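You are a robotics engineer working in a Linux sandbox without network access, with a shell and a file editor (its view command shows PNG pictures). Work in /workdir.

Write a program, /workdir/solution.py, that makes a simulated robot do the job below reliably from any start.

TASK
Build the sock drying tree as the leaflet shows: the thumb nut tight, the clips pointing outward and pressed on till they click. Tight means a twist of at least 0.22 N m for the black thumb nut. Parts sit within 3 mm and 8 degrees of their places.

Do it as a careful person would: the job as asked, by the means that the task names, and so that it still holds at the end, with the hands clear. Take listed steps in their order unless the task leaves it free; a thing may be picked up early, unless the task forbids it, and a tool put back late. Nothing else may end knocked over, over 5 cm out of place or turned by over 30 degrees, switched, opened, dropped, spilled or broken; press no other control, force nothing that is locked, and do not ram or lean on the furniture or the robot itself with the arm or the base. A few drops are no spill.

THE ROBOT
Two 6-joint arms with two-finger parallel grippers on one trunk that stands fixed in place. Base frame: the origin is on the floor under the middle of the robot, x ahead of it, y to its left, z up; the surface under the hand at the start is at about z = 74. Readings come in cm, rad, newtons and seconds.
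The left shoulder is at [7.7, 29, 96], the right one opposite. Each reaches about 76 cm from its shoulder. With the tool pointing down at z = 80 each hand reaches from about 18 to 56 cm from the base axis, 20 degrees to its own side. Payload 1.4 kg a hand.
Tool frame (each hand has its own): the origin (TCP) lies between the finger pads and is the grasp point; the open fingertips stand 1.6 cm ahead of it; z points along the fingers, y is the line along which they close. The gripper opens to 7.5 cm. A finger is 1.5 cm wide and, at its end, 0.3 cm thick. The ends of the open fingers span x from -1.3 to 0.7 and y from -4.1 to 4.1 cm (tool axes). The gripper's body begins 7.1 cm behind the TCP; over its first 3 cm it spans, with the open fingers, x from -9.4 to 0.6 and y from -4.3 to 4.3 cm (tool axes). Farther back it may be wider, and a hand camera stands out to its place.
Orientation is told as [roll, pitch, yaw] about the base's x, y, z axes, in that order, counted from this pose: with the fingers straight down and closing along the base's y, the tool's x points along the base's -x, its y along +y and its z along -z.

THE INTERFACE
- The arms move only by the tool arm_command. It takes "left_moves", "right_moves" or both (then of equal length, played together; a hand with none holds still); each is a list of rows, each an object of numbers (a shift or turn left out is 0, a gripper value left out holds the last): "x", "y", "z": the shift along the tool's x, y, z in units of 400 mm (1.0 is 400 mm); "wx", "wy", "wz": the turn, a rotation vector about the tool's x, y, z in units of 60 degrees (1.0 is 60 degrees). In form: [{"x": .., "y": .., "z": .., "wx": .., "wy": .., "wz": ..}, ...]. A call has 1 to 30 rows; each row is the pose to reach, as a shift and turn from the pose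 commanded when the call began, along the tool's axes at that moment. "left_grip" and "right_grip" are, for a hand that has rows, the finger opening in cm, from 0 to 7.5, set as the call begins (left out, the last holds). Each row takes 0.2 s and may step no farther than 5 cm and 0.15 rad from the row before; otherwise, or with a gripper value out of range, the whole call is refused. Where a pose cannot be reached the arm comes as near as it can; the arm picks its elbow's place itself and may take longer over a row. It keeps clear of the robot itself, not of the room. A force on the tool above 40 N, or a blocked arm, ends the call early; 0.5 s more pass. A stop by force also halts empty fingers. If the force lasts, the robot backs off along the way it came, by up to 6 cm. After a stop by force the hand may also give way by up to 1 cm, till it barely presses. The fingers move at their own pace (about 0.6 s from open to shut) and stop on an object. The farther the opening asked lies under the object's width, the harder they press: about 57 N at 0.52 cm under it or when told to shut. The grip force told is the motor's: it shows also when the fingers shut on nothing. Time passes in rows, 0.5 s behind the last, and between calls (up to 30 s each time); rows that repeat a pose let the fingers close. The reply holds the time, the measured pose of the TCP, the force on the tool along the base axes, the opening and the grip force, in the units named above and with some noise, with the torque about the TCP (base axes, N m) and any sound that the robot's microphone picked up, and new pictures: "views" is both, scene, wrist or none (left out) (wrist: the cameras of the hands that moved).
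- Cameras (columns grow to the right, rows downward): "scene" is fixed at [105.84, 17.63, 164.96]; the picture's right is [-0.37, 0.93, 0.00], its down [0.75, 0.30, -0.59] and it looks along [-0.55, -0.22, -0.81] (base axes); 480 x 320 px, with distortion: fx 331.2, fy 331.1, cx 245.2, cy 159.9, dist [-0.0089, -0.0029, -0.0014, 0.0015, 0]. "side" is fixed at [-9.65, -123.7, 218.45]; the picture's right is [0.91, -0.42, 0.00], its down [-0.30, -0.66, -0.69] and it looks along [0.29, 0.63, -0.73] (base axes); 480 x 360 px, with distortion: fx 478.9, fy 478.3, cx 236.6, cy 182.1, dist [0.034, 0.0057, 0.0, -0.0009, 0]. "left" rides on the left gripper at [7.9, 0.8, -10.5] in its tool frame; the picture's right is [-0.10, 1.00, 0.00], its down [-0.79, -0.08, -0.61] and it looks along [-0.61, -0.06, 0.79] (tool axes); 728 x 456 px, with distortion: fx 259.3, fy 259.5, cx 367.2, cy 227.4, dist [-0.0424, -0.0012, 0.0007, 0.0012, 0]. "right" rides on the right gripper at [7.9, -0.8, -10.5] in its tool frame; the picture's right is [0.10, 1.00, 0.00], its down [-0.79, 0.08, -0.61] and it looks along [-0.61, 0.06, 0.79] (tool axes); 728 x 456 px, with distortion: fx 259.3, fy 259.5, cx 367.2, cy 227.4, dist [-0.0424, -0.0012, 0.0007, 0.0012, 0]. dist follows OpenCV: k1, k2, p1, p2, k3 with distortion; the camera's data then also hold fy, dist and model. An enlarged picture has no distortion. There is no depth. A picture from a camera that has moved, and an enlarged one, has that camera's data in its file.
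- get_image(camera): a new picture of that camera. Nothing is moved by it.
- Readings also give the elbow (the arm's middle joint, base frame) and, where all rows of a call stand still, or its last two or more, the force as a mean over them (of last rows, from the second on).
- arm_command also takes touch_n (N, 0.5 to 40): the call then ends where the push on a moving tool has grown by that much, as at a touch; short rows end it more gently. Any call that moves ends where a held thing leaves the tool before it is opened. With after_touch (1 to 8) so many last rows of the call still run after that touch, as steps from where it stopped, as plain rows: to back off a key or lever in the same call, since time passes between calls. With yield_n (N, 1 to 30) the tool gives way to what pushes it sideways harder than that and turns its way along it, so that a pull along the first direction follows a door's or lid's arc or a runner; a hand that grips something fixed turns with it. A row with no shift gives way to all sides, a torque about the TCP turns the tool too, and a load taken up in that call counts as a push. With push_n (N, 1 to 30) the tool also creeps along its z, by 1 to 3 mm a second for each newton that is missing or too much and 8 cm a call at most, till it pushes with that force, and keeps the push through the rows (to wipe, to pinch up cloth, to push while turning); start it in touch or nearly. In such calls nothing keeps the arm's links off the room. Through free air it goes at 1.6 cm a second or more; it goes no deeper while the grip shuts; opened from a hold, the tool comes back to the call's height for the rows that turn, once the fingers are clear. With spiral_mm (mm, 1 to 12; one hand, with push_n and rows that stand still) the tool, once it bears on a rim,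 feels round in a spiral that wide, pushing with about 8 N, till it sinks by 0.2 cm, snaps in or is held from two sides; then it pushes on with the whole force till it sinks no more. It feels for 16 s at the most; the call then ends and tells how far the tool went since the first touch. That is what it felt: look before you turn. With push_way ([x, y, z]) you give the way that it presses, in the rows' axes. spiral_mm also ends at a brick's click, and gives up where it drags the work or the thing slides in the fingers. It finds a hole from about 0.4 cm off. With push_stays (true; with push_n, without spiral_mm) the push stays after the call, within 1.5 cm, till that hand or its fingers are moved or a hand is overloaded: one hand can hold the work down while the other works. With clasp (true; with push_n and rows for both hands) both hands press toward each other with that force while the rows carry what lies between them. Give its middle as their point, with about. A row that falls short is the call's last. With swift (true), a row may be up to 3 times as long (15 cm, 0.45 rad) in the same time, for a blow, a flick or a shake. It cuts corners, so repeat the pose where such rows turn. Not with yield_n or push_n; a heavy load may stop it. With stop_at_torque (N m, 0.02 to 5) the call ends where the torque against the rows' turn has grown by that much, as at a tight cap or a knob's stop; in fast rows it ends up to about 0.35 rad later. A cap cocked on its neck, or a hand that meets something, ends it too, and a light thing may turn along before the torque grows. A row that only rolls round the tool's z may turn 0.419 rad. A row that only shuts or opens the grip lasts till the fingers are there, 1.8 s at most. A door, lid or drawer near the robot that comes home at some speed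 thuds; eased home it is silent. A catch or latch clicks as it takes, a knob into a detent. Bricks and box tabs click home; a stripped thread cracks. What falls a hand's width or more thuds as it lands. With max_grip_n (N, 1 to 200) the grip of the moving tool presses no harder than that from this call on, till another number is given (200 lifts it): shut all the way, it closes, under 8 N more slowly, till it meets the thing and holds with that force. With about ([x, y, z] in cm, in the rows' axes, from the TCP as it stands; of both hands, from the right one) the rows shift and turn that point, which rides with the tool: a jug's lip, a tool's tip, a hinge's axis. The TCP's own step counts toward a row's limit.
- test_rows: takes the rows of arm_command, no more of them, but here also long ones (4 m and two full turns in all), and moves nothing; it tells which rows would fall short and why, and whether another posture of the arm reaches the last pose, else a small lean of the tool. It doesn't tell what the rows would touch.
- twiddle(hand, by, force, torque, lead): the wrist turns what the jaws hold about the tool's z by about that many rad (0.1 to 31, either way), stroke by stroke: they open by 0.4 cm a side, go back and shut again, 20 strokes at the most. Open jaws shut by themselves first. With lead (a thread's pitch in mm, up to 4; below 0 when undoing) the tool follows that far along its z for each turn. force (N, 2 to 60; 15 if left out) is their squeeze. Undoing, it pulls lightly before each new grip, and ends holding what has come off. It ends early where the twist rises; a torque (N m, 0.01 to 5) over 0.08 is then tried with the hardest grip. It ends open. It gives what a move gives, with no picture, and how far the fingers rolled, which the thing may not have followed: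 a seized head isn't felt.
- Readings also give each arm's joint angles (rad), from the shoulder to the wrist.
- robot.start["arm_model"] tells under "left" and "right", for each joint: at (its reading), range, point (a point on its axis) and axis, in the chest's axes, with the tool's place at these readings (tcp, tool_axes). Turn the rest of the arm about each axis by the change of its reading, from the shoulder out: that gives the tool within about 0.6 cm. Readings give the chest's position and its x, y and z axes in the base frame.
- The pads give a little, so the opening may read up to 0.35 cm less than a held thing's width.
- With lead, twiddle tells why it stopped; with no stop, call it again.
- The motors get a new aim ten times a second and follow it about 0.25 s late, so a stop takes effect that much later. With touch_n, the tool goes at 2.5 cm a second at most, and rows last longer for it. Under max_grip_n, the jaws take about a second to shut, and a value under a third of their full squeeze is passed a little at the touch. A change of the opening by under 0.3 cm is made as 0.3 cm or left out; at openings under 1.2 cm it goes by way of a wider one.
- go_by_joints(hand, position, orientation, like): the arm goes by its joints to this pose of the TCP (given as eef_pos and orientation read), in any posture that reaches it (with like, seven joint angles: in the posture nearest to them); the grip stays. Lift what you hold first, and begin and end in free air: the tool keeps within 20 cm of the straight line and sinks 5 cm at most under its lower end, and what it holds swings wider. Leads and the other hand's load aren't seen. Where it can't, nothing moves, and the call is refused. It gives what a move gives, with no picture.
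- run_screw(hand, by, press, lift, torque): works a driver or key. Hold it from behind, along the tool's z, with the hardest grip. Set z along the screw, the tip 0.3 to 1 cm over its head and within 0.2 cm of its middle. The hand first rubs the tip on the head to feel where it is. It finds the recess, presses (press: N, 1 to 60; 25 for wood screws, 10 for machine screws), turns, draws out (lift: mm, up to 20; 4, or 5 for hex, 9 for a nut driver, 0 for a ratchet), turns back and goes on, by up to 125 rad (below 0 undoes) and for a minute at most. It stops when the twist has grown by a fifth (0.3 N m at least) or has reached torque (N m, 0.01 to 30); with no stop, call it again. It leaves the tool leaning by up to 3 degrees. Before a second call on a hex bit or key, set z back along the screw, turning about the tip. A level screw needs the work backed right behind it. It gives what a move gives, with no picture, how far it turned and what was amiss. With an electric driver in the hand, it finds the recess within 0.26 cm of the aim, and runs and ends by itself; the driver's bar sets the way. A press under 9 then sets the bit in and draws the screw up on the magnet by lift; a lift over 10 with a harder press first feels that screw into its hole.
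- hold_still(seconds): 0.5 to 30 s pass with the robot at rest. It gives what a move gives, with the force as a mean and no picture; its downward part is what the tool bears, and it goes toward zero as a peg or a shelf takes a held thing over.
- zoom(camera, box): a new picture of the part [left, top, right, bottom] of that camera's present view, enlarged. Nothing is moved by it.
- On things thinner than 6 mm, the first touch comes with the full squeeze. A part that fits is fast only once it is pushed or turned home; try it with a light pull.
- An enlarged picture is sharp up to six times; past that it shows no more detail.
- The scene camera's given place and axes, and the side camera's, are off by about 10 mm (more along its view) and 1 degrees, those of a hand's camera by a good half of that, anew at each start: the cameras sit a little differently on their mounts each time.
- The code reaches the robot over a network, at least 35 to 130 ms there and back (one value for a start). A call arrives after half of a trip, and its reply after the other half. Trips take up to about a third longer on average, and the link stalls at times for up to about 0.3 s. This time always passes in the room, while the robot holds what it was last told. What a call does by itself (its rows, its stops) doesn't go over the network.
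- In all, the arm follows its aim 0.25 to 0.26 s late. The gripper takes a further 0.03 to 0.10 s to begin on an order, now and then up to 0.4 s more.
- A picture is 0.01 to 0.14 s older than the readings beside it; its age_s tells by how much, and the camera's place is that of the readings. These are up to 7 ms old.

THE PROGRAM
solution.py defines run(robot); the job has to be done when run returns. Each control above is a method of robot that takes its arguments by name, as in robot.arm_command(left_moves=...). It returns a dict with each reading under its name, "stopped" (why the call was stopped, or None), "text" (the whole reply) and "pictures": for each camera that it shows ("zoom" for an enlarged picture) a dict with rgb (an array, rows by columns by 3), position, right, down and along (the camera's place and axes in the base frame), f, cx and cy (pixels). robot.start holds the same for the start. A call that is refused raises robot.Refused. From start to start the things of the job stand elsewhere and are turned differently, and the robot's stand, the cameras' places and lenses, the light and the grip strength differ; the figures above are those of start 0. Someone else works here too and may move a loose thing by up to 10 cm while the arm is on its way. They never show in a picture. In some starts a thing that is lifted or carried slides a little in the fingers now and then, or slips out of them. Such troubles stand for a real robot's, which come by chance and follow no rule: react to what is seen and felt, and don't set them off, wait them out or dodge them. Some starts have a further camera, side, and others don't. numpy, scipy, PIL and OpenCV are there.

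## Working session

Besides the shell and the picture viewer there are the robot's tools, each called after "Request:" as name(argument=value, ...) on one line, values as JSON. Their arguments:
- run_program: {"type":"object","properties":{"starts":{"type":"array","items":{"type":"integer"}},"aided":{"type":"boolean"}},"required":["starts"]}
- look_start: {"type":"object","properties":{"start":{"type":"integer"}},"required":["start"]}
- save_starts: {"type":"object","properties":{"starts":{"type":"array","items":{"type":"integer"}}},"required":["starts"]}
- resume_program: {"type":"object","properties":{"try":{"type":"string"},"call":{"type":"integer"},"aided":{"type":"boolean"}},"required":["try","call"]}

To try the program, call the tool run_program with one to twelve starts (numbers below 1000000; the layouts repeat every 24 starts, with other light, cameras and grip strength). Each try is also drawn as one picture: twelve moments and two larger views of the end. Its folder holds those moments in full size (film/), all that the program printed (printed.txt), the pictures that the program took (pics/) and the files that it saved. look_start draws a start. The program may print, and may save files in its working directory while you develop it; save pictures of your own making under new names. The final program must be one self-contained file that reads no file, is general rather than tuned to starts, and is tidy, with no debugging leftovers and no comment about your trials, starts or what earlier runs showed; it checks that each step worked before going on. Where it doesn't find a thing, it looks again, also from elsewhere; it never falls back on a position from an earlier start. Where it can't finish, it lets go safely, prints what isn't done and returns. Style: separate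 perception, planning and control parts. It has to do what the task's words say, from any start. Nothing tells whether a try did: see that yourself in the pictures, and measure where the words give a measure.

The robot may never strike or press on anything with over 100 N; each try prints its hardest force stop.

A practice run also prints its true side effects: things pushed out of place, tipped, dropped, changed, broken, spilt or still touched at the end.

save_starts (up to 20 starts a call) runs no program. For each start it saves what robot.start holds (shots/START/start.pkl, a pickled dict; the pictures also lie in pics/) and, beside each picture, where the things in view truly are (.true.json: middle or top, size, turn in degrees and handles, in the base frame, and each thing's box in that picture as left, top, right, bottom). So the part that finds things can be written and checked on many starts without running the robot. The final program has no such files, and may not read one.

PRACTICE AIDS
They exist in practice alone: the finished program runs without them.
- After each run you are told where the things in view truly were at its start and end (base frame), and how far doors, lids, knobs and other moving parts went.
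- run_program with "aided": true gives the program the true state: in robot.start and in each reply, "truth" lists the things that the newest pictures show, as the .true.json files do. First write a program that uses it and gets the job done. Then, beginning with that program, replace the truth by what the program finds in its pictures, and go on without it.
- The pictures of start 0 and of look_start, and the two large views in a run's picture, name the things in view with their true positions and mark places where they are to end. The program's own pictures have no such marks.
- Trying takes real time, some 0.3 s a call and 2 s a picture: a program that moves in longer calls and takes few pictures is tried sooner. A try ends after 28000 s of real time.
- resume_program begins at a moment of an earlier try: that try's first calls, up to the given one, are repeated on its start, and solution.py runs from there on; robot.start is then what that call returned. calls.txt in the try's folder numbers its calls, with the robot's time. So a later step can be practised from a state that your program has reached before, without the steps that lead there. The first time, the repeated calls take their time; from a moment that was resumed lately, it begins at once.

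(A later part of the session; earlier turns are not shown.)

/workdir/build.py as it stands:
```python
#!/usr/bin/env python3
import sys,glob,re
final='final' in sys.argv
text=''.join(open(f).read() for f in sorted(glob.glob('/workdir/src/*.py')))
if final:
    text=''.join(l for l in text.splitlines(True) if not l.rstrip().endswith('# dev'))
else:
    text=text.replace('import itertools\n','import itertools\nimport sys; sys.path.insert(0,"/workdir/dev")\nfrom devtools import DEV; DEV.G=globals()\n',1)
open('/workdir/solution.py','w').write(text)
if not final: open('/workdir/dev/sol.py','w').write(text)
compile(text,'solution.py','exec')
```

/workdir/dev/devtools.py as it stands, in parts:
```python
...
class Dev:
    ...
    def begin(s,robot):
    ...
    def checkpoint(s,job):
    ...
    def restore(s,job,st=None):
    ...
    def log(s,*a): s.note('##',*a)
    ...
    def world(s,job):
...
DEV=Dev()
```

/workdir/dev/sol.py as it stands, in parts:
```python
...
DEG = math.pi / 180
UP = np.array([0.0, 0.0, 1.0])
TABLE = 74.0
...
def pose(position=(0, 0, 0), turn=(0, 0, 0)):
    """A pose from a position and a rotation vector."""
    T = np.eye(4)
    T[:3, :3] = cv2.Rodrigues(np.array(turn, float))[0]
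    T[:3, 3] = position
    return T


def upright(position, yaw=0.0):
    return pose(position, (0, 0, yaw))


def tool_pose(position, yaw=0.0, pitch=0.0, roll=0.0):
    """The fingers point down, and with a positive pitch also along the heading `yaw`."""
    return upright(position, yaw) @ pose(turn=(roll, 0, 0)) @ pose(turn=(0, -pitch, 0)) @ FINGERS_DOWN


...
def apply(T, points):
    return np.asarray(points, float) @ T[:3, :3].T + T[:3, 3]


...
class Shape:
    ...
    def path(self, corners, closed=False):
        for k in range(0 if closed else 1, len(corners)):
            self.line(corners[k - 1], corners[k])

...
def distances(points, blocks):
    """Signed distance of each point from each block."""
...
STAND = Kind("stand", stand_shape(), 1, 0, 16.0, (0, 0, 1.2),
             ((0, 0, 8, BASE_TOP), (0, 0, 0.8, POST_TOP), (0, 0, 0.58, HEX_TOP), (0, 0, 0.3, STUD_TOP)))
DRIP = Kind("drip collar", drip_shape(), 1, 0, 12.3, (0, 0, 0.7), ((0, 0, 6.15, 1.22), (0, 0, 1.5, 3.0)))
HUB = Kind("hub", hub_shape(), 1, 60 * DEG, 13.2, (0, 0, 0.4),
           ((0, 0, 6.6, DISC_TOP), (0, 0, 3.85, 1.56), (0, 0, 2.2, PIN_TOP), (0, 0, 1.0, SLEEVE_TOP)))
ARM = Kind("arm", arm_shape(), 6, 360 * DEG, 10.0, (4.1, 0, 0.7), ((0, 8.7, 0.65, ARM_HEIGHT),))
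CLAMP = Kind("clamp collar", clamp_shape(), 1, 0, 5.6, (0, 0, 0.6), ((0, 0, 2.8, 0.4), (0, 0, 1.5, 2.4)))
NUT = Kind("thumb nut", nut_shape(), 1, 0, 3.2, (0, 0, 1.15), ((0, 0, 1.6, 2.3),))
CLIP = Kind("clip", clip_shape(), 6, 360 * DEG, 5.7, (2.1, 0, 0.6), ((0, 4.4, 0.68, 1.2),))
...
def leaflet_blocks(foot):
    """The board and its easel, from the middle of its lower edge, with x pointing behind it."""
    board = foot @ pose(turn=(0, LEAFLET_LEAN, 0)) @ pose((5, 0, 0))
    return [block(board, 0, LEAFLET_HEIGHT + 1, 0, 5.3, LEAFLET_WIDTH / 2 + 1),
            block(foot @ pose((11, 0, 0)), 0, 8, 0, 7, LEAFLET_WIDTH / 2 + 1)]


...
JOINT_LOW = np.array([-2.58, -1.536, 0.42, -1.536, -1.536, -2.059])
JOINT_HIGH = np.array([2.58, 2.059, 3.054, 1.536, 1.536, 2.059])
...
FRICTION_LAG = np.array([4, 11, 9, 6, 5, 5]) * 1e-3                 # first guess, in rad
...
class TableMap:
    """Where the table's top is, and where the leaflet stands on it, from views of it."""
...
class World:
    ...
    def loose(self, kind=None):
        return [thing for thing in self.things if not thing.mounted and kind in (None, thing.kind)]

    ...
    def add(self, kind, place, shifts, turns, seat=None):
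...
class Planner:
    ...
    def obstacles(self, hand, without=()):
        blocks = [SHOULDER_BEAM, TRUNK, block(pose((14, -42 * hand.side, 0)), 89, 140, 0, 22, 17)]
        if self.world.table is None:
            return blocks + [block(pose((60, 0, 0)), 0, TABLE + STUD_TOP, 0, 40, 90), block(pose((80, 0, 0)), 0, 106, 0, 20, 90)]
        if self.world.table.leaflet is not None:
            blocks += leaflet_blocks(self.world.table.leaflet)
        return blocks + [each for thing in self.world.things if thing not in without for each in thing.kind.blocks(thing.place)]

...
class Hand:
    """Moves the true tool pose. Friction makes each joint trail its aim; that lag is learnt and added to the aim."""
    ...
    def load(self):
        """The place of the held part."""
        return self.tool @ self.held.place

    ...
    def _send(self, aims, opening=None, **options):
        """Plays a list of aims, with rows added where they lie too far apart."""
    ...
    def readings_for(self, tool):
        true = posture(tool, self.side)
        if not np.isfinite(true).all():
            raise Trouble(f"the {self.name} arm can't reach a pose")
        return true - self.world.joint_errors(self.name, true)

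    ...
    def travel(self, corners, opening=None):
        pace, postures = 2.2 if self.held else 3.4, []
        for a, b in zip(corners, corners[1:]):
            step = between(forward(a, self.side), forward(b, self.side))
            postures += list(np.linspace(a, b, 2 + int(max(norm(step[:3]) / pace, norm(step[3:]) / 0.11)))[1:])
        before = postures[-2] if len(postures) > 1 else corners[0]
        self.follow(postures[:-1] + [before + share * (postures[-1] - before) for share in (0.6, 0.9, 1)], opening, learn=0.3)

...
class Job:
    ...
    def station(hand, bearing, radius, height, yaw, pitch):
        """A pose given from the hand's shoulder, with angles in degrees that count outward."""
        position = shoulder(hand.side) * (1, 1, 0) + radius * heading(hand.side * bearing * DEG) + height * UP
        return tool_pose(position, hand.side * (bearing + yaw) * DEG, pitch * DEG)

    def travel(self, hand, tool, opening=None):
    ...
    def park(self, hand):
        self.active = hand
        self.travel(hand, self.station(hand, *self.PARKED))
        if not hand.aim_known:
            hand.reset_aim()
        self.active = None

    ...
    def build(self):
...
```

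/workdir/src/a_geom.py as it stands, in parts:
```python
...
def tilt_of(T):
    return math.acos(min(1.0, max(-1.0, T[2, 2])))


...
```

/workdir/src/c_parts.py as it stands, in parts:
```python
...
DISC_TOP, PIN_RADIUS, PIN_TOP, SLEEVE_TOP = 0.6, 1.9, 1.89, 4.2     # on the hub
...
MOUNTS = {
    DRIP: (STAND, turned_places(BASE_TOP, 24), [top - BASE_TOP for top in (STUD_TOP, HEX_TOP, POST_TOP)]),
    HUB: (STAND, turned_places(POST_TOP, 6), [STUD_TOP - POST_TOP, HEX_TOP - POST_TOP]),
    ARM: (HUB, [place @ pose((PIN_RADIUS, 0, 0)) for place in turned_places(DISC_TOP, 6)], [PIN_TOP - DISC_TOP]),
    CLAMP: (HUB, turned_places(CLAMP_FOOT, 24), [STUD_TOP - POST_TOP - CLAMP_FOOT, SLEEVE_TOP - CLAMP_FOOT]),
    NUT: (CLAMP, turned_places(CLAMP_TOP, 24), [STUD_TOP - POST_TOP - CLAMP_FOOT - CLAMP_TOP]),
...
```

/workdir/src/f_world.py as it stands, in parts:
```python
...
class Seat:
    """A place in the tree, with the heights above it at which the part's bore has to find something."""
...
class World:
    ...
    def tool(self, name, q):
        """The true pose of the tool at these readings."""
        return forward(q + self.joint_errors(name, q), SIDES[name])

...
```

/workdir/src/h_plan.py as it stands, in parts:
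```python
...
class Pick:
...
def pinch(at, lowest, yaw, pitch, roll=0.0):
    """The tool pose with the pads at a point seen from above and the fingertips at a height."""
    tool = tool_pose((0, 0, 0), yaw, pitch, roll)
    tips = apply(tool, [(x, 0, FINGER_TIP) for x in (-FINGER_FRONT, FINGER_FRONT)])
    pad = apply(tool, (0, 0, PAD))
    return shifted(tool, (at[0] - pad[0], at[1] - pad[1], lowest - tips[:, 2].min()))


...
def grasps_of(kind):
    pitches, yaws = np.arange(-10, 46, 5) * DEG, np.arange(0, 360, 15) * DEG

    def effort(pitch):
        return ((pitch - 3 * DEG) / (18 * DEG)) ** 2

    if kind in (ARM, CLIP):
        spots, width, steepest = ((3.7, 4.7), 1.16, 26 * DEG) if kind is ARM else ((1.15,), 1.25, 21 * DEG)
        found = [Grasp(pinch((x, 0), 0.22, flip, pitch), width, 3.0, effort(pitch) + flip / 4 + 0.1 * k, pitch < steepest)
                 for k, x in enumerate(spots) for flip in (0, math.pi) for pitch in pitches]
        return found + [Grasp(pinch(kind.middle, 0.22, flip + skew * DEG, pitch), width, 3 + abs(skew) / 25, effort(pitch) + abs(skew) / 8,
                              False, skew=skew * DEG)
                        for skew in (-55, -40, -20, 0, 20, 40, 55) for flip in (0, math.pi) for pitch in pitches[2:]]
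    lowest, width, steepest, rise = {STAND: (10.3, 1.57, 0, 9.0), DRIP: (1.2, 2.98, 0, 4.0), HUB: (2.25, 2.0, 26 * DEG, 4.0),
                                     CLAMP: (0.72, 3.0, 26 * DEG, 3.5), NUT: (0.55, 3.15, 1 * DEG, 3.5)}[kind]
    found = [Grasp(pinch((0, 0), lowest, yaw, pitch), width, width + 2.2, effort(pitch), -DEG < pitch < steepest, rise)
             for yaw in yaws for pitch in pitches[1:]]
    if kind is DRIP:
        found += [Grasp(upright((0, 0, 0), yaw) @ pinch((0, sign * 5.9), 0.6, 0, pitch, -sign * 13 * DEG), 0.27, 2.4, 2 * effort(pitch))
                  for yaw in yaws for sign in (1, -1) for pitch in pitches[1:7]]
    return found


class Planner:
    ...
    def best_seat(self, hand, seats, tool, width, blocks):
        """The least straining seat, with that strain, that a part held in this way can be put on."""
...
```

```bash
cd /workdir; cat > dev/fake.py <<'E'
#!/usr/bin/env python3
# ideal robot, for the planner only. usage: fake.py layout|checkpoint.pkl ...
import sys,json,pickle,glob,time,io; sys.path.insert(0,'/workdir/dev')
from sol import *
import sol
NAMES={'drying tree stand':STAND,'drip collar':DRIP,'yellow hub':HUB,'green arm':ARM,'blue clamp collar':CLAMP,'orange sock clip':CLIP}
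def layout(job,s,rng):
    T={}
    for f in glob.glob(f'/workdir/shots/{s}/pics/*.true.json'):
        for t in json.load(open(f))['things']: T[tuple(t['centre'])]=t
    w=job.world
    for c,t in T.items():
        k=NAMES[t['name']]; w.add(k,upright((*c[:2],TABLE),t['yaw']*DEG)@pose((-{ARM:4.3,CLIP:2.2}.get(k,0),0,0)),(0,0,0),(0,0,0))
    tm=TableMap.__new__(TableMap); tm.leaflet=None; top=np.zeros(tm.SIZE,np.uint8); top[10:-1,14:276]=1
    tm.inland=cv2.distanceTransform(top,cv2.DIST_L2,5)*.5; w.table=tm
    pts=np.vstack([apply(t.place,t.kind.probes) for t in w.things]); st=w.loose(STAND)[0].middle
    y=st[1]+rng.uniform(-8,8); yaw=rng.uniform(-25,25)*DEG
    for x in np.arange(60,85):
        tm.leaflet=upright((x,y,TABLE),yaw)
        if distances(pts,leaflet_blocks(tm.leaflet)).min()>3: break
    while True:
        p=np.array([rng.uniform(25,62),rng.uniform(-50,5),TABLE])
        if distances(p[None]+.5*UP,job.planner.obstacles(job.hands[0])).min()>5: break
    w.add(NUT,upright(p),(0,0,0),(0,0,0))
def fake(arg,verbose):
    rng=np.random.default_rng(abs(hash(arg))%1000 if not arg.isdigit() else int(arg))
    class R:
        start=pickle.load(open(f'/workdir/shots/{int(arg)%24 if arg.isdigit() else 0}/start.pkl','rb')); Refused=KeyError
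    job=Job(R); DEV.cfg={}; DEV.checkpoint=lambda j:None; DEV.world=lambda j:None; DEV.troubles=0; ev=[]
    DEV.note=lambda *a: (ev.append(a), print(*a) if verbose and a[1] not in('offset','gripped','confirm','twiddled','slide') else 0) if a[0]=='##' else None
    if arg.isdigit(): layout(job,int(arg)%24,rng)
    else: DEV.restore(job,pickle.load(open(arg,'rb')))
    def follow(s,postures,opening=None,**k):
        P=np.array(postures)
        if ((P<JOINT_LOW-.02)|(P>JOINT_HIGH+.02)).any(): DEV.log('LIMIT',P[-1])
        s.q=postures[-1]
        if opening is not None: s.opening=s.width=opening
    def grip(s,o): s.opening=o; s.width=o or s.next_width
    Hand.follow=follow; Hand.grip=grip; Hand.reset_aim=lambda s:None; Hand.twiddle=lambda s,*a,**k:dict(text='',stopped='tight')
    for h in job.hands: h.report='click'; h.q=h.readings_for(job.station(h,*job.PARKED))
    g=job.grasp
    def grasp(pick): pick.hand.next_width=pick.grasp.width; g(pick)
    job.grasp=grasp
    for n in 'sight sight_held sight_fingers glance'.split(): setattr(job.eyes,n,lambda *a,**k:True)
    job.eyes.hex_scores=lambda *a,y=rng.integers(60): (np.arange(60)==y)*1.
    exec(open('/workdir/dev/fake_extra.py').read(),globals(),locals())
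    job.MOST_TROUBLES=4; t=time.process_time(); out=io.StringIO()
    import contextlib
    try:
        with contextlib.redirect_stdout(sys.stdout if verbose else out): job.build()
    except Trouble as e: ev.append(('##','TROUBLE','fatal '+str(e)))
    print(arg,'mounted',sum(t.mounted for t in job.world.things),'picks',sum(e[1]=='grasp' for e in ev),'staged',[e[2][:4] for e in ev if e[1]=='put down'],'maxcost %.1f'%max([e[6] for e in ev if e[1]=='grasp']+[0]),'cpu %.0f'%(time.process_time()-t),sorted({str(e[1:]) for e in ev if e[1] in('TROUBLE','LIMIT')})[:3],flush=True)
if __name__=='__main__':
    for a in sys.argv[1:]:
        if a!='-v': fake(a,'-v' in sys.argv)
E
touch dev/fake_extra.py; chmod +x dev/fake.py; dev/fake.py -v 0 2>&1 | tail -60
```

```text
## grasp clip right [ 34.6  -23.89  74.6 ] cost 0.4167537387395603 pitch 5.0 skew 0.0
## put down clip [ 33.  -33.   74.6] -19.999999999999993
## grasp arm left [40.9   4.86 74.7 ] cost 0.8496886490362406 pitch 5.0 skew 0.0
## put down arm [42.  21.  74.7] 0.0
## grasp arm right [30.72 -4.28 74.7 ] cost 1.032269687714375 pitch 5.0 skew 0.0
## put down arm [ 27.  -27.   74.7] 40.0
## grasp clip left [54.76  8.41 74.6 ] cost 5.6314026123267995 pitch 19.99999999999997 skew -20.0
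## put down clip [54.  36.  74.6] 40.0
## grasp clip right [ 63.07 -15.5   74.6 ] cost 6.487928275095181 pitch 35.0 skew -20.0
## put down clip [ 54.  -30.   74.6] 20.0
## grasp stand right [45.  -7.  75.2] cost 0.15381152671790493 pitch 15.0 skew 0.0
## grasp drip collar right [ 51.2 -53.8  74.7] cost 0.12185468479352614 pitch 13.912918519803668 skew 0.0
## mount drip collar right [35.59 -3.01 75.8 ] -105.0000025640755 strain 0.02212620173918939
## hexagon 10 [0. 0. 0. 0. 0. 0. 0. 0. 0. 0. 0. 0. 0. 0. 0. 0. 0. 0. 0. 0.]
## grasp hub left [39.9 33.2 74.4] cost 1.202325179136434 pitch 15.0 skew 0.0
## mount hub left [35.59 -3.01 86.  ] -170.0 strain 0.15655216600883842
## grasp arm right [ 27.  -27.   74.7] cost 1.533389584103435 pitch 5.0 skew 0.0
## mount arm right [36.81 -4.47 86.6 ] -50.00000000000002 strain 0.4509594226123431
## grasp arm left [52.66 18.89 74.7 ] cost 2.2331500714437897 pitch 5.0 skew 0.0
## mount arm left [34.37 -1.56 86.6 ] 130.0 strain 0.0002523762830761071
## grasp arm left [41.99 21.   74.7 ] cost 2.485254230985897 pitch 5.0 skew 0.0
## mount arm left [36.24 -1.23 86.6 ] 69.99999999999997 strain 0.9407793246158678
## grasp arm left [30.68 14.06 74.7 ] cost 2.021902314708444 pitch 5.0 skew 0.0
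## put down arm [24.  21.  74.7] -80.00000000000003
## grasp arm left [24.  21.  74.7] cost 3.577806195317435 pitch 5.0 skew 0.0
## mount arm left [33.72 -3.34 86.6 ] -170.0 strain 1.4401457987126023
## grasp arm left [67.3  37.44 74.7 ] cost 7.201365251084465 pitch 35.0 skew 0.0
## put down arm [24.  18.  74.7] -100.0
## grasp arm right [24.  18.  74.7] cost 3.693482049629582 pitch 19.99999999999997 skew 0.0
## mount arm right [34.94 -4.8  86.6 ] -110.00000000000001 strain 0.06604614983968336
Trying again: no hand can bring the arm to its place.
## TROUBLE no hand can bring the arm to its place ['build', 'advance']
Trying again: no hand can bring the arm to its place.
## TROUBLE no hand can bring the arm to its place ['build', 'advance']
Trying again: no hand can bring the arm to its place.
## TROUBLE no hand can bring the arm to its place ['build', 'advance']
Trying again: no hand can bring the arm to its place.
## TROUBLE no hand can bring the arm to its place ['build', 'advance']
0 mounted 8 picks 15 staged ['clip', 'arm', 'arm', 'clip', 'clip', 'arm', 'arm'] maxcost 7.2 cpu 11 ["('TROUBLE', Trouble('no hand can bring the arm to its place'), ['build', 'advance'])"]
```

```bash
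cd /workdir; cat > /tmp/t.py <<'E'
import sys; sys.path.insert(0,'/workdir/dev')
from fake import *
class R:
    start=pickle.load(open('/workdir/shots/0/start.pkl','rb'))
job=Job(R); w=job.world; P=job.planner
tm=TableMap.__new__(TableMap); tm.leaflet=None; w.table=tm
st=w.add(STAND,upright((35.6,-3,74)),(0,0,0),(0,0,0)); st.mounted=True
hub=w.add(HUB,upright((35.6,-3,86)),(0,0,0),(0,0,0)); hub.mounted=True
for kind in (ARM,CLIP):
  if kind is CLIP: w.add(NUT,upright((35.6,-3,90.4)),(0,0,0),(0,0,0)); w.add(CLAMP,upright((35.6,-3,88)),(0,0,0),(0,0,0))
  for yaw in range(0,360,15):
    off=upright((0,0,DISC_TOP),yaw*DEG)@pose((PIN_RADIUS,0,0))
    if kind is CLIP: off=off@MOUNTS[CLIP][1][0]
    seat=Seat(hub,off,MOUNTS[kind][2]); out=[]
    for h in job.hands:
        r=[(P.best_seat(h,[seat],g.tool,g.width,P.obstacles(h))[1],g) for g in grasps_of(kind) if g.exact]
        ok=[(round(float(c),1),round(180-tilt_of(g.tool)/DEG),int(g.tool[1,1]<0)) for c,g in r if c<np.inf]
        out.append((len(ok),sorted(ok)[:2]))
    print(kind.name,yaw,out)
E
python3 /tmp/t.py
```

```text
arm 0 [(0, []), (0, [])]
arm 15 [(0, []), (0, [])]
arm 30 [(2, [(2.5, 5, 1), (3.5, 10, 1)]), (0, [])]
arm 45 [(7, [(1.0, 5, 1), (1.1, 5, 0)]), (0, [])]
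arm 60 [(7, [(0.5, 10, 0), (0.5, 10, 1)]), (0, [])]
arm 75 [(7, [(0.2, 10, 1), (0.3, 5, 1)]), (0, [])]
arm 90 [(5, [(0.1, 5, 1), (0.1, 10, 1)]), (0, [])]
arm 105 [(5, [(0.1, 5, 1), (0.1, 10, 1)]), (1, [(2.1, 5, 0)])]
arm 120 [(5, [(0.0, 5, 1), (0.0, 10, 1)]), (5, [(0.9, 5, 0), (1.4, 10, 0)])]
arm 135 [(5, [(0.0, 5, 1), (0.0, 10, 1)]), (7, [(0.4, 5, 0), (0.5, 10, 0)])]
arm 150 [(5, [(0.0, 5, 1), (0.0, 10, 1)]), (7, [(0.4, 5, 1), (0.4, 10, 1)])]
arm 165 [(5, [(0.1, 5, 1), (0.1, 10, 1)]), (7, [(0.2, 5, 1), (0.2, 10, 1)])]
arm 180 [(5, [(0.2, 5, 1), (0.2, 10, 1)]), (5, [(0.1, 5, 1), (0.1, 10, 1)])]
arm 195 [(7, [(0.3, 10, 1), (0.3, 15, 1)]), (5, [(0.1, 5, 1), (0.1, 10, 1)])]
arm 210 [(7, [(0.7, 5, 0), (0.7, 5, 1)]), (5, [(0.0, 5, 1), (0.0, 10, 1)])]
arm 225 [(5, [(1.3, 5, 1), (1.6, 5, 0)]), (5, [(0.0, 5, 1), (0.0, 10, 1)])]
arm 240 [(1, [(3.9, 5, 1)]), (5, [(0.0, 5, 1), (0.0, 10, 1)])]
arm 255 [(0, []), (5, [(0.1, 5, 1), (0.1, 10, 1)])]
arm 270 [(0, []), (5, [(0.2, 5, 1), (0.2, 10, 1)])]
arm 285 [(0, []), (7, [(0.3, 5, 1), (0.3, 10, 1)])]
arm 300 [(0, []), (7, [(0.4, 5, 0), (0.4, 5, 1)])]
arm 315 [(0, []), (7, [(0.5, 5, 0), (0.7, 5, 1)])]
arm 330 [(0, []), (3, [(1.2, 5, 0), (2.1, 10, 0)])]
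arm 345 [(0, []), (0, [])]
clip 0 [(1, [(2.1, 20, 0)]), (3, [(0.1, 20, 0), (0.2, 15, 0)])]
clip 15 [(2, [(0.4, 20, 0), (3.1, 15, 0)]), (2, [(0.0, 20, 0), (0.7, 15, 0)])]
clip 30 [(7, [(0.4, 20, 0), (0.8, 15, 0)]), (2, [(0.0, 20, 0), (1.9, 15, 0)])]
clip 45 [(13, [(0.6, 20, 0), (0.7, 10, 1)]), (2, [(0.0, 20, 0), (2.5, 15, 0)])]
clip 60 [(14, [(0.6, 0, 0), (0.6, 0, 1)]), (2, [(0.0, 20, 0), (1.5, 15, 0)])]
clip 75 [(14, [(0.3, 0, 1), (0.3, 5, 1)]), (2, [(0.0, 20, 0), (0.4, 15, 0)])]
clip 90 [(7, [(0.2, 0, 1), (0.2, 5, 1)]), (3, [(0.1, 15, 0), (0.1, 20, 0)])]
clip 105 [(7, [(0.1, 0, 1), (0.1, 5, 1)]), (4, [(0.2, 15, 0), (0.2, 20, 0)])]
clip 120 [(7, [(0.0, 0, 1), (0.0, 5, 1)]), (9, [(0.2, 15, 0), (0.2, 20, 0)])]
clip 135 [(7, [(0.0, 0, 1), (0.0, 5, 1)]), (14, [(0.4, 5, 0), (0.4, 10, 0)])]
clip 150 [(7, [(0.0, 0, 1), (0.0, 5, 1)]), (14, [(0.4, 0, 0), (0.4, 0, 1)])]
clip 165 [(7, [(0.1, 0, 1), (0.1, 5, 1)]), (13, [(0.3, 0, 1), (0.3, 5, 1)])]
clip 180 [(9, [(0.2, 0, 1), (0.2, 5, 1)]), (7, [(0.1, 5, 1), (0.2, 0, 1)])]
clip 195 [(14, [(0.4, 0, 1), (0.4, 5, 1)]), (7, [(0.1, 0, 1), (0.1, 5, 1)])]
clip 210 [(14, [(0.7, 0, 0), (0.7, 0, 1)]), (7, [(0.0, 0, 1), (0.0, 5, 1)])]
clip 225 [(10, [(0.5, 20, 0), (0.7, 15, 0)]), (7, [(0.0, 0, 1), (0.0, 5, 1)])]
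clip 240 [(3, [(0.4, 20, 0), (1.1, 15, 0)]), (7, [(0.0, 0, 1), (0.0, 5, 1)])]
clip 255 [(1, [(0.7, 20, 0)]), (7, [(0.1, 0, 1), (0.1, 5, 1)])]
clip 270 [(0, []), (11, [(0.2, 0, 1), (0.2, 5, 1)])]
clip 285 [(0, []), (14, [(0.3, 0, 1), (0.3, 5, 1)])]
clip 300 [(0, []), (14, [(0.4, 0, 0), (0.4, 5, 0)])]
clip 315 [(0, []), (14, [(0.3, 10, 0), (0.3, 15, 0)])]
clip 330 [(0, []), (5, [(0.2, 15, 0), (0.2, 20, 0)])]
clip 345 [(0, []), (3, [(0.1, 15, 0), (0.1, 20, 0)])]
```

```bash
cd /workdir; python3 - <<'E'
def sub(p,a,b,n=1):
    s=open(p).read(); assert a in s,(p,a); open(p,'w').write(s.replace(a,b) if n==0 else s.replace(a,b,n))
sub('src/h_plan.py','spots, width, steepest = ((3.7, 4.7), 1.16, 26 * DEG) if kind is ARM else ((1.15,), 1.25, 21 * DEG)','spots, lowest, width = ((3.7, 4.7), 0.35, 1.16) if kind is ARM else ((1.15,), 0.25, 1.25)')
sub('src/h_plan.py','pinch((x, 0), 0.22, flip, pitch), width, 3.0, effort(pitch) + flip / 4 + 0.1 * k, pitch < steepest)','pinch((x, 0), lowest, flip, pitch), width, 3.0, effort(pitch) + flip / 4 + 0.1 * k, pitch < 31 * DEG)')
sub('src/h_plan.py','pinch(kind.middle, 0.22,','pinch(kind.middle, 0.25,')
E
./build.py; (dev/fake.py 0 1 2 3 4 5 6 7 8 9 10 11 > /tmp/a.txt 2>&1 & dev/fake.py 12 13 14 15 16 17 18 19 20 21 22 23 > /tmp/b.txt 2>&1; wait); cut -c1-330 /tmp/a.txt /tmp/b.txt
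```

```text
0 mounted 17 picks 26 staged ['clip', 'arm', 'arm', 'clip', 'clip', 'arm', 'arm', 'clip', 'clip'] maxcost 7.6 cpu 13 []
1 mounted 17 picks 24 staged ['clip', 'thum', 'arm', 'arm', 'clam', 'arm', 'clip'] maxcost 14.2 cpu 13 []
2 mounted 17 picks 23 staged ['arm', 'arm', 'arm', 'clip', 'clip', 'clip'] maxcost 4.0 cpu 12 []
3 mounted 8 picks 11 staged ['clip', 'clip', 'clip'] maxcost 3.6 cpu 9 ["('TROUBLE', Trouble('no hand can bring the arm to its place'), ['build', 'advance'])"]
4 mounted 8 picks 13 staged ['clip', 'clip', 'arm', 'clip', 'arm'] maxcost 4.3 cpu 10 ["('TROUBLE', Trouble('no hand can bring the arm to its place'), ['build', 'advance'])"]
5 mounted 17 picks 24 staged ['hub', 'arm', 'arm', 'arm', 'arm', 'clip', 'clip'] maxcost 11.1 cpu 10 []
6 mounted 17 picks 22 staged ['clip', 'clip', 'clip', 'clip', 'arm'] maxcost 6.5 cpu 11 []
7 mounted 17 picks 25 staged ['thum', 'arm', 'clip', 'clip', 'clip', 'arm', 'arm', 'clip'] maxcost 9.3 cpu 14 []
8 mounted 17 picks 22 staged ['arm', 'arm', 'clip', 'arm', 'clip'] maxcost 6.1 cpu 11 []
9 mounted 17 picks 23 staged ['arm', 'arm', 'clip', 'arm', 'arm', 'clip'] maxcost 7.6 cpu 14 []
10 mounted 17 picks 23 staged ['clam', 'arm', 'arm', 'arm', 'arm', 'clip'] maxcost 9.2 cpu 14 []
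11 mounted 17 picks 23 staged ['clip', 'arm', 'clip', 'arm', 'clip', 'clip'] maxcost 11.0 cpu 12 []
12 mounted 17 picks 23 staged ['arm', 'arm', 'clip', 'clip', 'arm', 'arm'] maxcost 7.0 cpu 16 []
13 mounted 17 picks 23 staged ['clip', 'arm', 'clip', 'arm', 'arm', 'clip'] maxcost 9.0 cpu 10 []
14 mounted 17 picks 26 staged ['arm', 'clip', 'clip', 'arm', 'drip', 'arm', 'arm', 'clip', 'clip'] maxcost 8.6 cpu 13 []
15 mounted 17 picks 25 staged ['clip', 'arm', 'clip', 'clip', 'arm', 'clam', 'clip', 'clip'] maxcost 12.9 cpu 14 []
16 mounted 17 picks 24 staged ['clip', 'thum', 'arm', 'clip', 'clip', 'clam', 'clip'] maxcost 11.9 cpu 13 []
17 mounted 17 picks 23 staged ['arm', 'arm', 'arm', 'clip', 'clip', 'clip'] maxcost 5.8 cpu 12 ["('LIMIT', array([ 0.68,  1.09,  0.35,  1.43, -0.05,  0.19]))"]
18 mounted 17 picks 24 staged ['clip', 'arm', 'arm', 'arm', 'arm', 'thum', 'clip'] maxcost 7.9 cpu 14 []
19 mounted 17 picks 25 staged ['arm', 'arm', 'arm', 'arm', 'arm', 'clam', 'clip', 'clip'] maxcost 9.1 cpu 13 []
20 mounted 16 picks 20 staged ['clip', 'clip', 'arm', 'arm'] maxcost 11.3 cpu 10 ["('TROUBLE', Trouble('no hand can bring the clip to its place'), ['build', 'advance'])"]
21 mounted 9 picks 14 staged ['clip', 'clip', 'clip', 'clip', 'clip'] maxcost 8.6 cpu 12 ["('TROUBLE', Trouble('no hand can bring the clamp collar to its place'), ['build', 'advance'])"]
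22 mounted 8 picks 14 staged ['arm', 'clip', 'clip', 'clip', 'arm', 'arm'] maxcost 7.2 cpu 10 ["('TROUBLE', Trouble('no hand can bring the arm to its place'), ['build', 'advance'])"]
23 mounted 17 picks 24 staged ['arm', 'clip', 'arm', 'clip', 'arm', 'clip', 'clip'] maxcost 8.6 cpu 12 []
```

Request:
run_program(starts=[0,6])

```text
start 0: the program crashed; ended at 100 s after 129 calls; force stops 0; side effects: tree arm1 is still touched; picture: runs/013_start0/film.png
truly, at the start (base frame, cm): drying tree stand middle [45.0, -7.0, 83.1], turned -90.0 degrees; drip collar middle [51.2, -53.8, 75.5], turned -176.0 degrees; yellow hub middle [39.9, 33.2, 76.1], turned -117.0 degrees; green arm middle [30.8, -4.1, 74.7], turned 66.0 degrees; green arm middle [41.1, 4.9, 74.7], turned 12.0 degrees; green arm middle [52.6, 18.7, 74.7], turned -106.0 degrees; green arm middle [67.5, 37.4, 74.7], turned -11.0 degrees; green arm middle [30.8, 13.9, 74.7], turned -54.0 degrees; green arm middle [63.2, 15.4, 74.7], turned 98.0 degrees; blue clamp collar middle [59.6, 29.8, 75.2], turned 164.0 degrees; orange sock clip middle [34.7, -23.9, 74.6], turned -8.0 degrees; orange sock clip middle [54.8, 8.5, 74.6], turned 67.0 degrees; orange sock clip middle [49.5, -24.5, 74.6], turned 10.0 degrees; orange sock clip middle [56.0, -18.6, 74.6], turned -17.0 degrees; orange sock clip middle [62.3, -43.8, 74.6], turned -9.0 degrees; orange sock clip middle [63.1, -15.4, 74.6], turned 75.0 degrees
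truly, at the end (base frame, cm): drying tree stand middle [45.0, -7.0, 83.1], turned -90.0 degrees; drip collar middle [51.2, -53.8, 75.5], turned -176.0 degrees; yellow hub middle [39.9, 33.2, 76.1], turned -117.0 degrees; green arm middle [30.8, -4.1, 74.7], turned 66.0 degrees; green arm middle [41.0, 5.0, 77.9], turned 12.0 degrees; green arm middle [52.6, 18.7, 74.7], turned -106.0 degrees; green arm middle [67.5, 37.4, 74.7], turned -11.0 degrees; green arm middle [30.8, 13.9, 74.7], turned -54.0 degrees; green arm middle [63.2, 15.4, 74.7], turned 98.0 degrees; blue clamp collar middle [59.6, 29.8, 75.2], turned 164.0 degrees; orange sock clip middle [35.5, -33.5, 74.6], turned -21.0 degrees; orange sock clip middle [54.8, 8.5, 74.6], turned 67.0 degrees; orange sock clip middle [49.5, -24.5, 74.6], turned 10.0 degrees; orange sock clip middle [56.0, -18.6, 74.6], turned -17.0 degrees; orange sock clip middle [62.3, -43.8, 74.6], turned -9.0 degrees; orange sock clip middle [63.1, -15.4, 74.6], turned 75.0 degrees
Trying again: there is no room to lay the arm down.
Traceback (most recent call last):
  File "solution.py", line 2008, in build
    step()
    ~~~~^^
  File "solution.py", line 1840, in set_up_stand
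    self.put_down(pick.hand)
    ~~~~~~~~~~~~~^^^^^^^^^^^
  File "solution.py", line 1817, in put_down
    raise Trouble(f"there is no room to lay the {kind.name} down")
<run_path>.Trouble: there is no room to lay the arm down

During handling of the above exception, another exception occurred:

Traceback (most recent call last):
  File "solution.py", line 2024, in run
    job.build()  # dev
    ~~~~~~~~~^^
  File "solution.py", line 2013, in build
    self.recover()
    ~~~~~~~~~~~~^^
  File "solution.py", line 1994, in recover
    self.put_down(hand)
    ~~~~~~~~~~~~~^^^^^^
  File "solution.py", line 1817, in put_down
    raise Trouble(f"there is no room to lay the {kind.name} down")
<run_path>.Trouble: there is no room to lay the arm down

start 6: the program crashed; ended at 189 s after 183 calls; force stops 0; side effects: tree peg4 is still touched; picture: runs/013_start6/film.png
truly, at the start (base frame, cm): drying tree stand middle [33.9, 10.4, 83.1], turned -87.0 degrees; drip collar middle [41.7, -35.1, 75.5], turned -108.0 degrees; yellow hub middle [28.9, 43.7, 76.1], turned 65.0 degrees; green arm middle [46.3, 45.7, 74.7], turned 2.0 degrees; green arm middle [22.8, 26.5, 74.7], turned -111.0 degrees; green arm middle [34.6, 31.8, 74.7], turned -178.0 degrees; green arm middle [44.5, 39.4, 74.7], turned -20.0 degrees; green arm middle [60.9, 35.5, 74.7], turned 88.0 degrees; green arm middle [54.7, 18.6, 74.7], turned 102.0 degrees; blue clamp collar middle [55.0, 30.9, 75.2], turned -90.0 degrees; orange sock clip middle [39.3, -19.1, 74.6], turned -96.0 degrees; orange sock clip middle [64.8, -24.8, 74.6], turned 16.0 degrees; orange sock clip middle [30.4, -17.4, 74.6], turned -33.0 degrees; orange sock clip middle [55.4, -23.2, 74.6], turned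 -141.0 degrees; orange sock clip middle [49.9, -3.0, 74.6], turned -120.0 degrees; orange sock clip middle [49.9, 8.6, 74.6], turned -163.0 degrees
truly, at the end (base frame, cm): drying tree stand middle [39.2, 14.3, 83.1], turned -87.0 degrees; drip collar middle [41.7, -35.1, 75.5], turned -108.0 degrees; yellow hub middle [28.9, 43.7, 76.1], turned 65.0 degrees; green arm middle [46.3, 45.7, 74.7], turned 2.0 degrees; green arm middle [22.8, 26.5, 74.7], turned -111.0 degrees; green arm middle [34.6, 31.8, 74.7], turned -178.0 degrees; green arm middle [44.5, 39.4, 74.7], turned -20.0 degrees; green arm middle [60.9, 35.5, 74.7], turned 88.0 degrees; green arm middle [54.7, 18.6, 74.7], turned 102.0 degrees; blue clamp collar middle [55.0, 30.9, 75.2], turned -90.0 degrees; orange sock clip middle [56.2, -32.4, 74.6], turned -79.0 degrees; orange sock clip middle [64.8, -24.8, 74.6], turned 16.0 degrees; orange sock clip middle [29.5, -38.7, 74.6], turned -39.0 degrees; orange sock clip middle [55.4, -23.2, 74.6], turned -141.0 degrees; orange sock clip middle [49.5, -3.2, 77.9], turned -121.0 degrees; orange sock clip middle [46.6, 27.8, 74.6], turned 101.0 degrees
Trying again: there is no room to lay the clip down.
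Traceback (most recent call last):
  File "solution.py", line 2008, in build
    step()
    ~~~~^^
  File "solution.py", line 1840, in set_up_stand
    self.put_down(pick.hand)
    ~~~~~~~~~~~~~^^^^^^^^^^^
  File "solution.py", line 1817, in put_down
    raise Trouble(f"there is no room to lay the {kind.name} down")
<run_path>.Trouble: there is no room to lay the clip down

During handling of the above exception, another exception occurred:

Traceback (most recent call last):
  File "solution.py", line 2024, in run
    job.build()  # dev
    ~~~~~~~~~^^
  File "solution.py", line 2013, in build
    self.recover()
    ~~~~~~~~~~~~^^
  File "solution.py", line 1994, in recover
    self.put_down(hand)
    ~~~~~~~~~~~~~^^^^^^
  File "solution.py", line 1817, in put_down
    raise Trouble(f"there is no room to lay the {kind.name} down")
<run_path>.Trouble: there is no room to lay the clip down
```

```bash
cd /workdir; sed -n '/## time/,$p' runs/013_start0/dbg/log.txt | cut -c1-230 | head -60; echo; sed -n '/## time/,$p' runs/013_start6/dbg/log.txt | grep -E '##|stand' | cut -c1-200
```

```text
  98 ## time real 71 cpu 10 sim 60
  98 ## checkpoint 98 sim 60 real 71
  98 ## grasp clip right [ 34.94 -23.36  74.6 ] cost 0.446 pitch 5.0 skew 0.0
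  99 move r [ 34.92 -23.32  79.68] want far miss [ 0.1 -8.6  0.9  1.7  2.6 -0.7] F [0.5 0.  0. ] w 3.07
 100 glance 78 ['arm', 'clip', 'clip', 'clip']
 101 fit 79 clip OK seen 28.4 out 0.96 det 0.97 col 0.97 at [ 32.86 -22.96  73.97] yaw -7.4 tilt 0.2 d [ 0.06  1.22 -0.26] [0.16 0.01 0.15]
 102 move r [ 34.79 -23.27  76.21] want far miss [ 2.1  0.1 -0.5  1.3 -0.5  0.5] F [-0.4 -0.2  1. ] w 3.07
 102 settle 0 [ 0.17 -0.93 -2.99 -0.02 -0.03 -0.13]
 103 move r [ 34.64 -23.47  75.84] want [ 0.    9.79  0.   -8.2  -5.12  0.  ] miss [-1.7  3.2  0.2  5.  -1.8 -1.5] F [-1.3 -1.1  1.4] w 3.07
 103 settle 1 [ 1.74  1.13  0.75  0.46 -0.5  -0.1 ]
 104 move r [ 34.99 -23.36  75.86] want [ 0.   -2.98  0.   -5.11  4.77  0.  ] miss [-1.   2.1 -1.2 -6.8 -1.4  0.7] F [ 1.1  0.3 -2. ] w 3.07
 104 settle 2 [-1.82  0.03  0.57  0.11  0.23 -0.02]
 105 move r [ 34.85 -23.34  75.82] want [0.   0.   0.   7.05 1.93 0.  ] miss [-0.4  0.4  2.  -5.5  1.7 -1.3] F [1.7 0.7 0. ] w 3.07
 105 settle 3 [-0.39 -0.2   0.92 -0.05 -0.03 -0.1 ]
 106 ## gripped 1.25 of 1.25
 107 move r [ 34.82 -23.3   79.3 ] want far miss [-1.2  6.1 -7.8  8.4  1.2 -1.1] F [-0.1  0.  -1.4] w 1.25
 108 fit 80 held clip OK seen 18.5 out 1.00 det 0.99 col 0.79 at [ 32.9  -23.1   77.43] yaw -6.7 tilt 0.5 d [ 0.84 -0.59  0.27] [-0.31 -0.1   0.83]
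 108 ## put down clip [ 36.  -33.   74.6] -20.0
 109 move r [ 35.97 -32.89  79.39] want far miss [ 0.6 -0.7  0.3 -5.4  2.8 -4.7] F [-1.3 -0.1  1.2] w 1.25
 110 glance 81 ['clip', 'clip']
 111 fit 82 held clip OK seen 18.4 out 0.99 det 0.99 col 0.79 at [ 34.16 -32.19  77.47] yaw -19.8 tilt 0.5 d [-0.06  0.25 -0.22] [ 0.2  -0.12 -0.11]
 112 move r [ 35.75 -32.87  76.56] want [  0.15  79.35  26.58 -99.52  -7.06   3.31] miss [ 0.1 -4.4  4.6  0.2  3.4 -0. ] F [ 0.9 -0.2  0.5] w 1.25
 113 move r [ 35.81 -32.89  75.81] want [ -0.12  21.78  -0.27 -21.86  -3.46   0.01] miss [ 0.4  3.5  0.1 -0.8  2.   1.3] F [-1.   0.5  2.5] w 1.25
 115 move r [ 35.92 -32.83  79.35] want far miss [ 1.4  2.3 -4.5  2.8  0.1 -0.6] F [-0.3 -0.6 -1.5] w 2.76
 116 fit 83 clip OK seen 28.3 out 0.98 det 0.98 col 0.97 at [ 33.98 -32.15  73.95] yaw -19.7 tilt 0.1 d [-0.07  0.74 -0.51] [0.   0.14 0.32]
 116 ## checkpoint 116 sim 82 real 90
 116 ## grasp arm left [40.7   5.49 74.7 ] cost 0.878 pitch 5.0 skew 0.0
 117 move r [ 24.04 -42.6   99.96] want far miss [ 0.8 -0.9  1.  -1.5  0.1  1.3] F [ 0.6 -0.3 -1. ] w 2.76
 118 move l [40.7   5.37 79.58] want far miss [ 1.2  1.  -8.9  7.3 -3.9 -6.1] F [0.3 0.3 0.4] w 3.07
 119 glance 84 ['arm', 'clip']
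 120 fit 85 arm OK seen 42.1 out 0.98 det 0.98 col 0.97 at [36.54  4.25 74.07] yaw 12.8 tilt 0.3 d [-1.53 -3.33  0.7 ] [-0.34 -0.02 -0.  ]
 121 move l [40.66  5.4  79.51] want [ -7.17  -4.36  12.27 -10.76  -0.12  -0.04] miss [-0.3  2.  -7.5  1.2 -2.8  2.1] F [ 3.4 -2.   0.5] w 3.07
 122 move l [40.54  5.65 76.26] want [  0.71  57.65  39.27 -92.22   3.34  -1.68] miss [ 4.1 -5.4  9.1 -6.8 -1.7 -0.6] F [-1.4 -0.3  0.3] w 3.07
 122 settle 0 [ 0.06 -0.78 -3.46  0.26  0.06 -0.25]
 123 move l [40.31  5.52 75.88] want [ 0.    8.4   0.   -8.91 -3.67  2.31] miss [-2.8  3.9 -4.6 10.  -3.5  5.1] F [ 1.1 -0.6  0.9] w 3.07
 123 settle 1 [ 2.45  0.55  0.34  0.32 -0.58  0.36]
 124 move l [40.34  5.56 75.89] want [ 0.    0.    0.   -6.31 11.35 -5.27] miss [-0.9 -0.  -0.6  7.9 -4.6  0.4] F [-1.5  1.4 -0.2] w 3.07
 124 settle 2 [ 2.18  0.09  0.3   0.01 -0.42  0.12]
 125 move l [40.46  5.52 75.9 ] want [ 0.    0.    0.   -6.9   7.08  0.  ] miss [-2.2 -0.1 -1.3  3.4  0.8  0.3] F [-0.5  0.4  1.9] w 3.07
 125 settle 3 [ 0.84  0.51  0.19 -0.21  0.04  0.23]
 126 ## gripped 1.09 of 1.16
 127 move l [40.38  5.51 79.22] want [ -0.   -65.26 -34.19  99.71   0.01   0.  ] miss [ 0.8  8.1 -2.2  2.2 -1.6  1.1] F [ 0.3  0.  -0.9] w 1.09
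 128 fit 86 held arm OK seen 22.4 out 0.99 det 0.99 col 0.92 at [36.34  4.61 77.6 ] yaw 12.7 tilt 1.0 d [-1.19 -0.31  2.77] [-0.03  0.59  0.05]
 128 ## TROUBLE there is no room to lay the arm down ['build', 'set_up_stand', 'put_down']
 129 move l [40.47  5.48 79.09] want [-0.    0.04  0.04  0.33  0.01 -0.  ] miss [ 1.3  1.4  2.9 -8.9 -1.3 -0.4] F [-2.6  1.4  0.3] w 1.09

  98 ## time real 74 cpu 10 sim 67
  98 ## checkpoint 98 sim 67 real 74
  98 ## grasp thumb nut right [35.26 -3.01 75.16] cost 1.095 pitch 0.0 skew 0.0
 107 ## gripped 3.16 of 3.15
 109 ## put down thumb nut [ 27.   -27.    75.15] 20.0
 117 ## checkpoint 117 sim 94 real 99
 117 ## grasp clip right [ 31.13 -17.68  74.6 ] cost 1.114 pitch 0.0 skew 0.0
 124 ## gripped 1.25 of 1.25
 126 ## put down clip [ 30.  -39.   74.6] -40.0
 134 ## checkpoint 134 sim 117 real 119
 134 ## grasp clip left [51.   8.1 74.6] cost 1.96 pitch 10.0 skew 0.0
 143 ## gripped 1.25 of 1.25
 145 ## put down clip [48.  27.  74.6] 100.0
 153 ## checkpoint 153 sim 146 real 143
 153 ## grasp clip right [ 40.02 -19.41  74.59] cost 2.071 pitch 0.0 skew 0.0
 161 ## gripped 1.25 of 1.25
 163 ## put down clip [ 57.  -33.   74.6] -80.0
 171 ## checkpoint 171 sim 175 real 166
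 171 ## grasp clip right [50.69 -3.48 74.6 ] cost 3.093 pitch 15.0 skew 0.0
 180 ## gripped 1.25 of 1.25
 182 ## TROUBLE there is no room to lay the clip down ['build', 'set_up_stand', 'put_down']
```

```bash
cd /workdir; cat > dev/x_fric.py <<'E'
import sys,pickle; sys.path.insert(0,'/workdir/dev')
from sol import *
def run(robot):
    robot=DEV.begin(robot); job=Job(robot); h=job.hands[0]; rng=np.random.default_rng(1); R=[]
    job.park(job.hands[1]); job.travel(h,tool_pose((36,10,97),-0.3,0.25))
    base=h.aim.copy()
    def go(tag,aims): h._send(list(aims)); R.append((tag,np.array(aims)-base,h.q-base,h.force))
    for k in list(range(0,12))+list(range(12,-12,-1))+list(range(-12,6))+list(range(6,-3,-1)): go('ramp',[base+k*FRICTION_LAG*0.3])
    a=np.zeros(6)
    for k in range(30):
        a=0.6*a+rng.normal(0,1.3,6)*FRICTION_LAG; go('step',[base+a])
        if k%3==0: go('rest',[base+a]*5)
    for name,hi,lo,per,n in (('d1',2.0,0.3,2,28),('d2',2.5,0.3,1,28),('d3',2.0,0.3,2,14),('d4',3,0,1,12)):
        for k in range(12):
            a=rng.normal(0,0.7,6)*FRICTION_LAG
            go(name,[base+a+FRICTION_LAG*(hi+(lo-hi)*i/n)*(-1)**(i//per) for i in range(n)]+[base+a])
    pickle.dump(R,open('fric.pkl','wb'))
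E
cp dev/x_fric.py solution.py; ls runs/013_start6/film; grep -n "glance" runs/013_start6/dbg/log.txt | grep -c stand
```

```text
00_0s.png
01_12s.png
02_32s.png
03_44s.png
04_56s.png
05_74s.png
06_94s.png
07_105s.png
08_121s.png
09_140s.png
10_170s.png
11_189s.png
2
```

Request:
run_program(starts=[0])

```text
start 0: the program ran to its end; ended at 331 s after 153 calls; force stops 0; side effects: none; picture: runs/014_start0/film.png
truly, at the start (base frame, cm): drying tree stand middle [45.0, -7.0, 83.1], turned -90.0 degrees; drip collar middle [51.2, -53.8, 75.5], turned -176.0 degrees; yellow hub middle [39.9, 33.2, 76.1], turned -117.0 degrees; green arm middle [30.8, -4.1, 74.7], turned 66.0 degrees; green arm middle [41.1, 4.9, 74.7], turned 12.0 degrees; green arm middle [52.6, 18.7, 74.7], turned -106.0 degrees; green arm middle [67.5, 37.4, 74.7], turned -11.0 degrees; green arm middle [30.8, 13.9, 74.7], turned -54.0 degrees; green arm middle [63.2, 15.4, 74.7], turned 98.0 degrees; blue clamp collar middle [59.6, 29.8, 75.2], turned 164.0 degrees; orange sock clip middle [34.7, -23.9, 74.6], turned -8.0 degrees; orange sock clip middle [54.8, 8.5, 74.6], turned 67.0 degrees; orange sock clip middle [49.5, -24.5, 74.6], turned 10.0 degrees; orange sock clip middle [56.0, -18.6, 74.6], turned -17.0 degrees; orange sock clip middle [62.3, -43.8, 74.6], turned -9.0 degrees; orange sock clip middle [63.1, -15.4, 74.6], turned 75.0 degrees
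truly, at the end (base frame, cm): drying tree stand middle [45.0, -7.0, 83.1], turned -90.0 degrees; drip collar middle [51.2, -53.8, 75.5], turned -176.0 degrees; yellow hub middle [39.9, 33.2, 76.1], turned -117.0 degrees; green arm middle [30.8, -4.1, 74.7], turned 66.0 degrees; green arm middle [41.1, 4.9, 74.7], turned 12.0 degrees; green arm middle [52.6, 18.7, 74.7], turned -106.0 degrees; green arm middle [67.5, 37.4, 74.7], turned -11.0 degrees; green arm middle [30.8, 13.9, 74.7], turned -54.0 degrees; green arm middle [63.2, 15.4, 74.7], turned 98.0 degrees; blue clamp collar middle [59.6, 29.8, 75.2], turned 164.0 degrees; orange sock clip middle [34.7, -23.9, 74.6], turned -8.0 degrees; orange sock clip middle [54.8, 8.5, 74.6], turned 67.0 degrees; orange sock clip middle [49.5, -24.5, 74.6], turned 10.0 degrees; orange sock clip middle [56.0, -18.6, 74.6], turned -17.0 degrees; orange sock clip middle [62.3, -43.8, 74.6], turned -9.0 degrees; orange sock clip middle [63.1, -15.4, 74.6], turned 75.0 degrees
```

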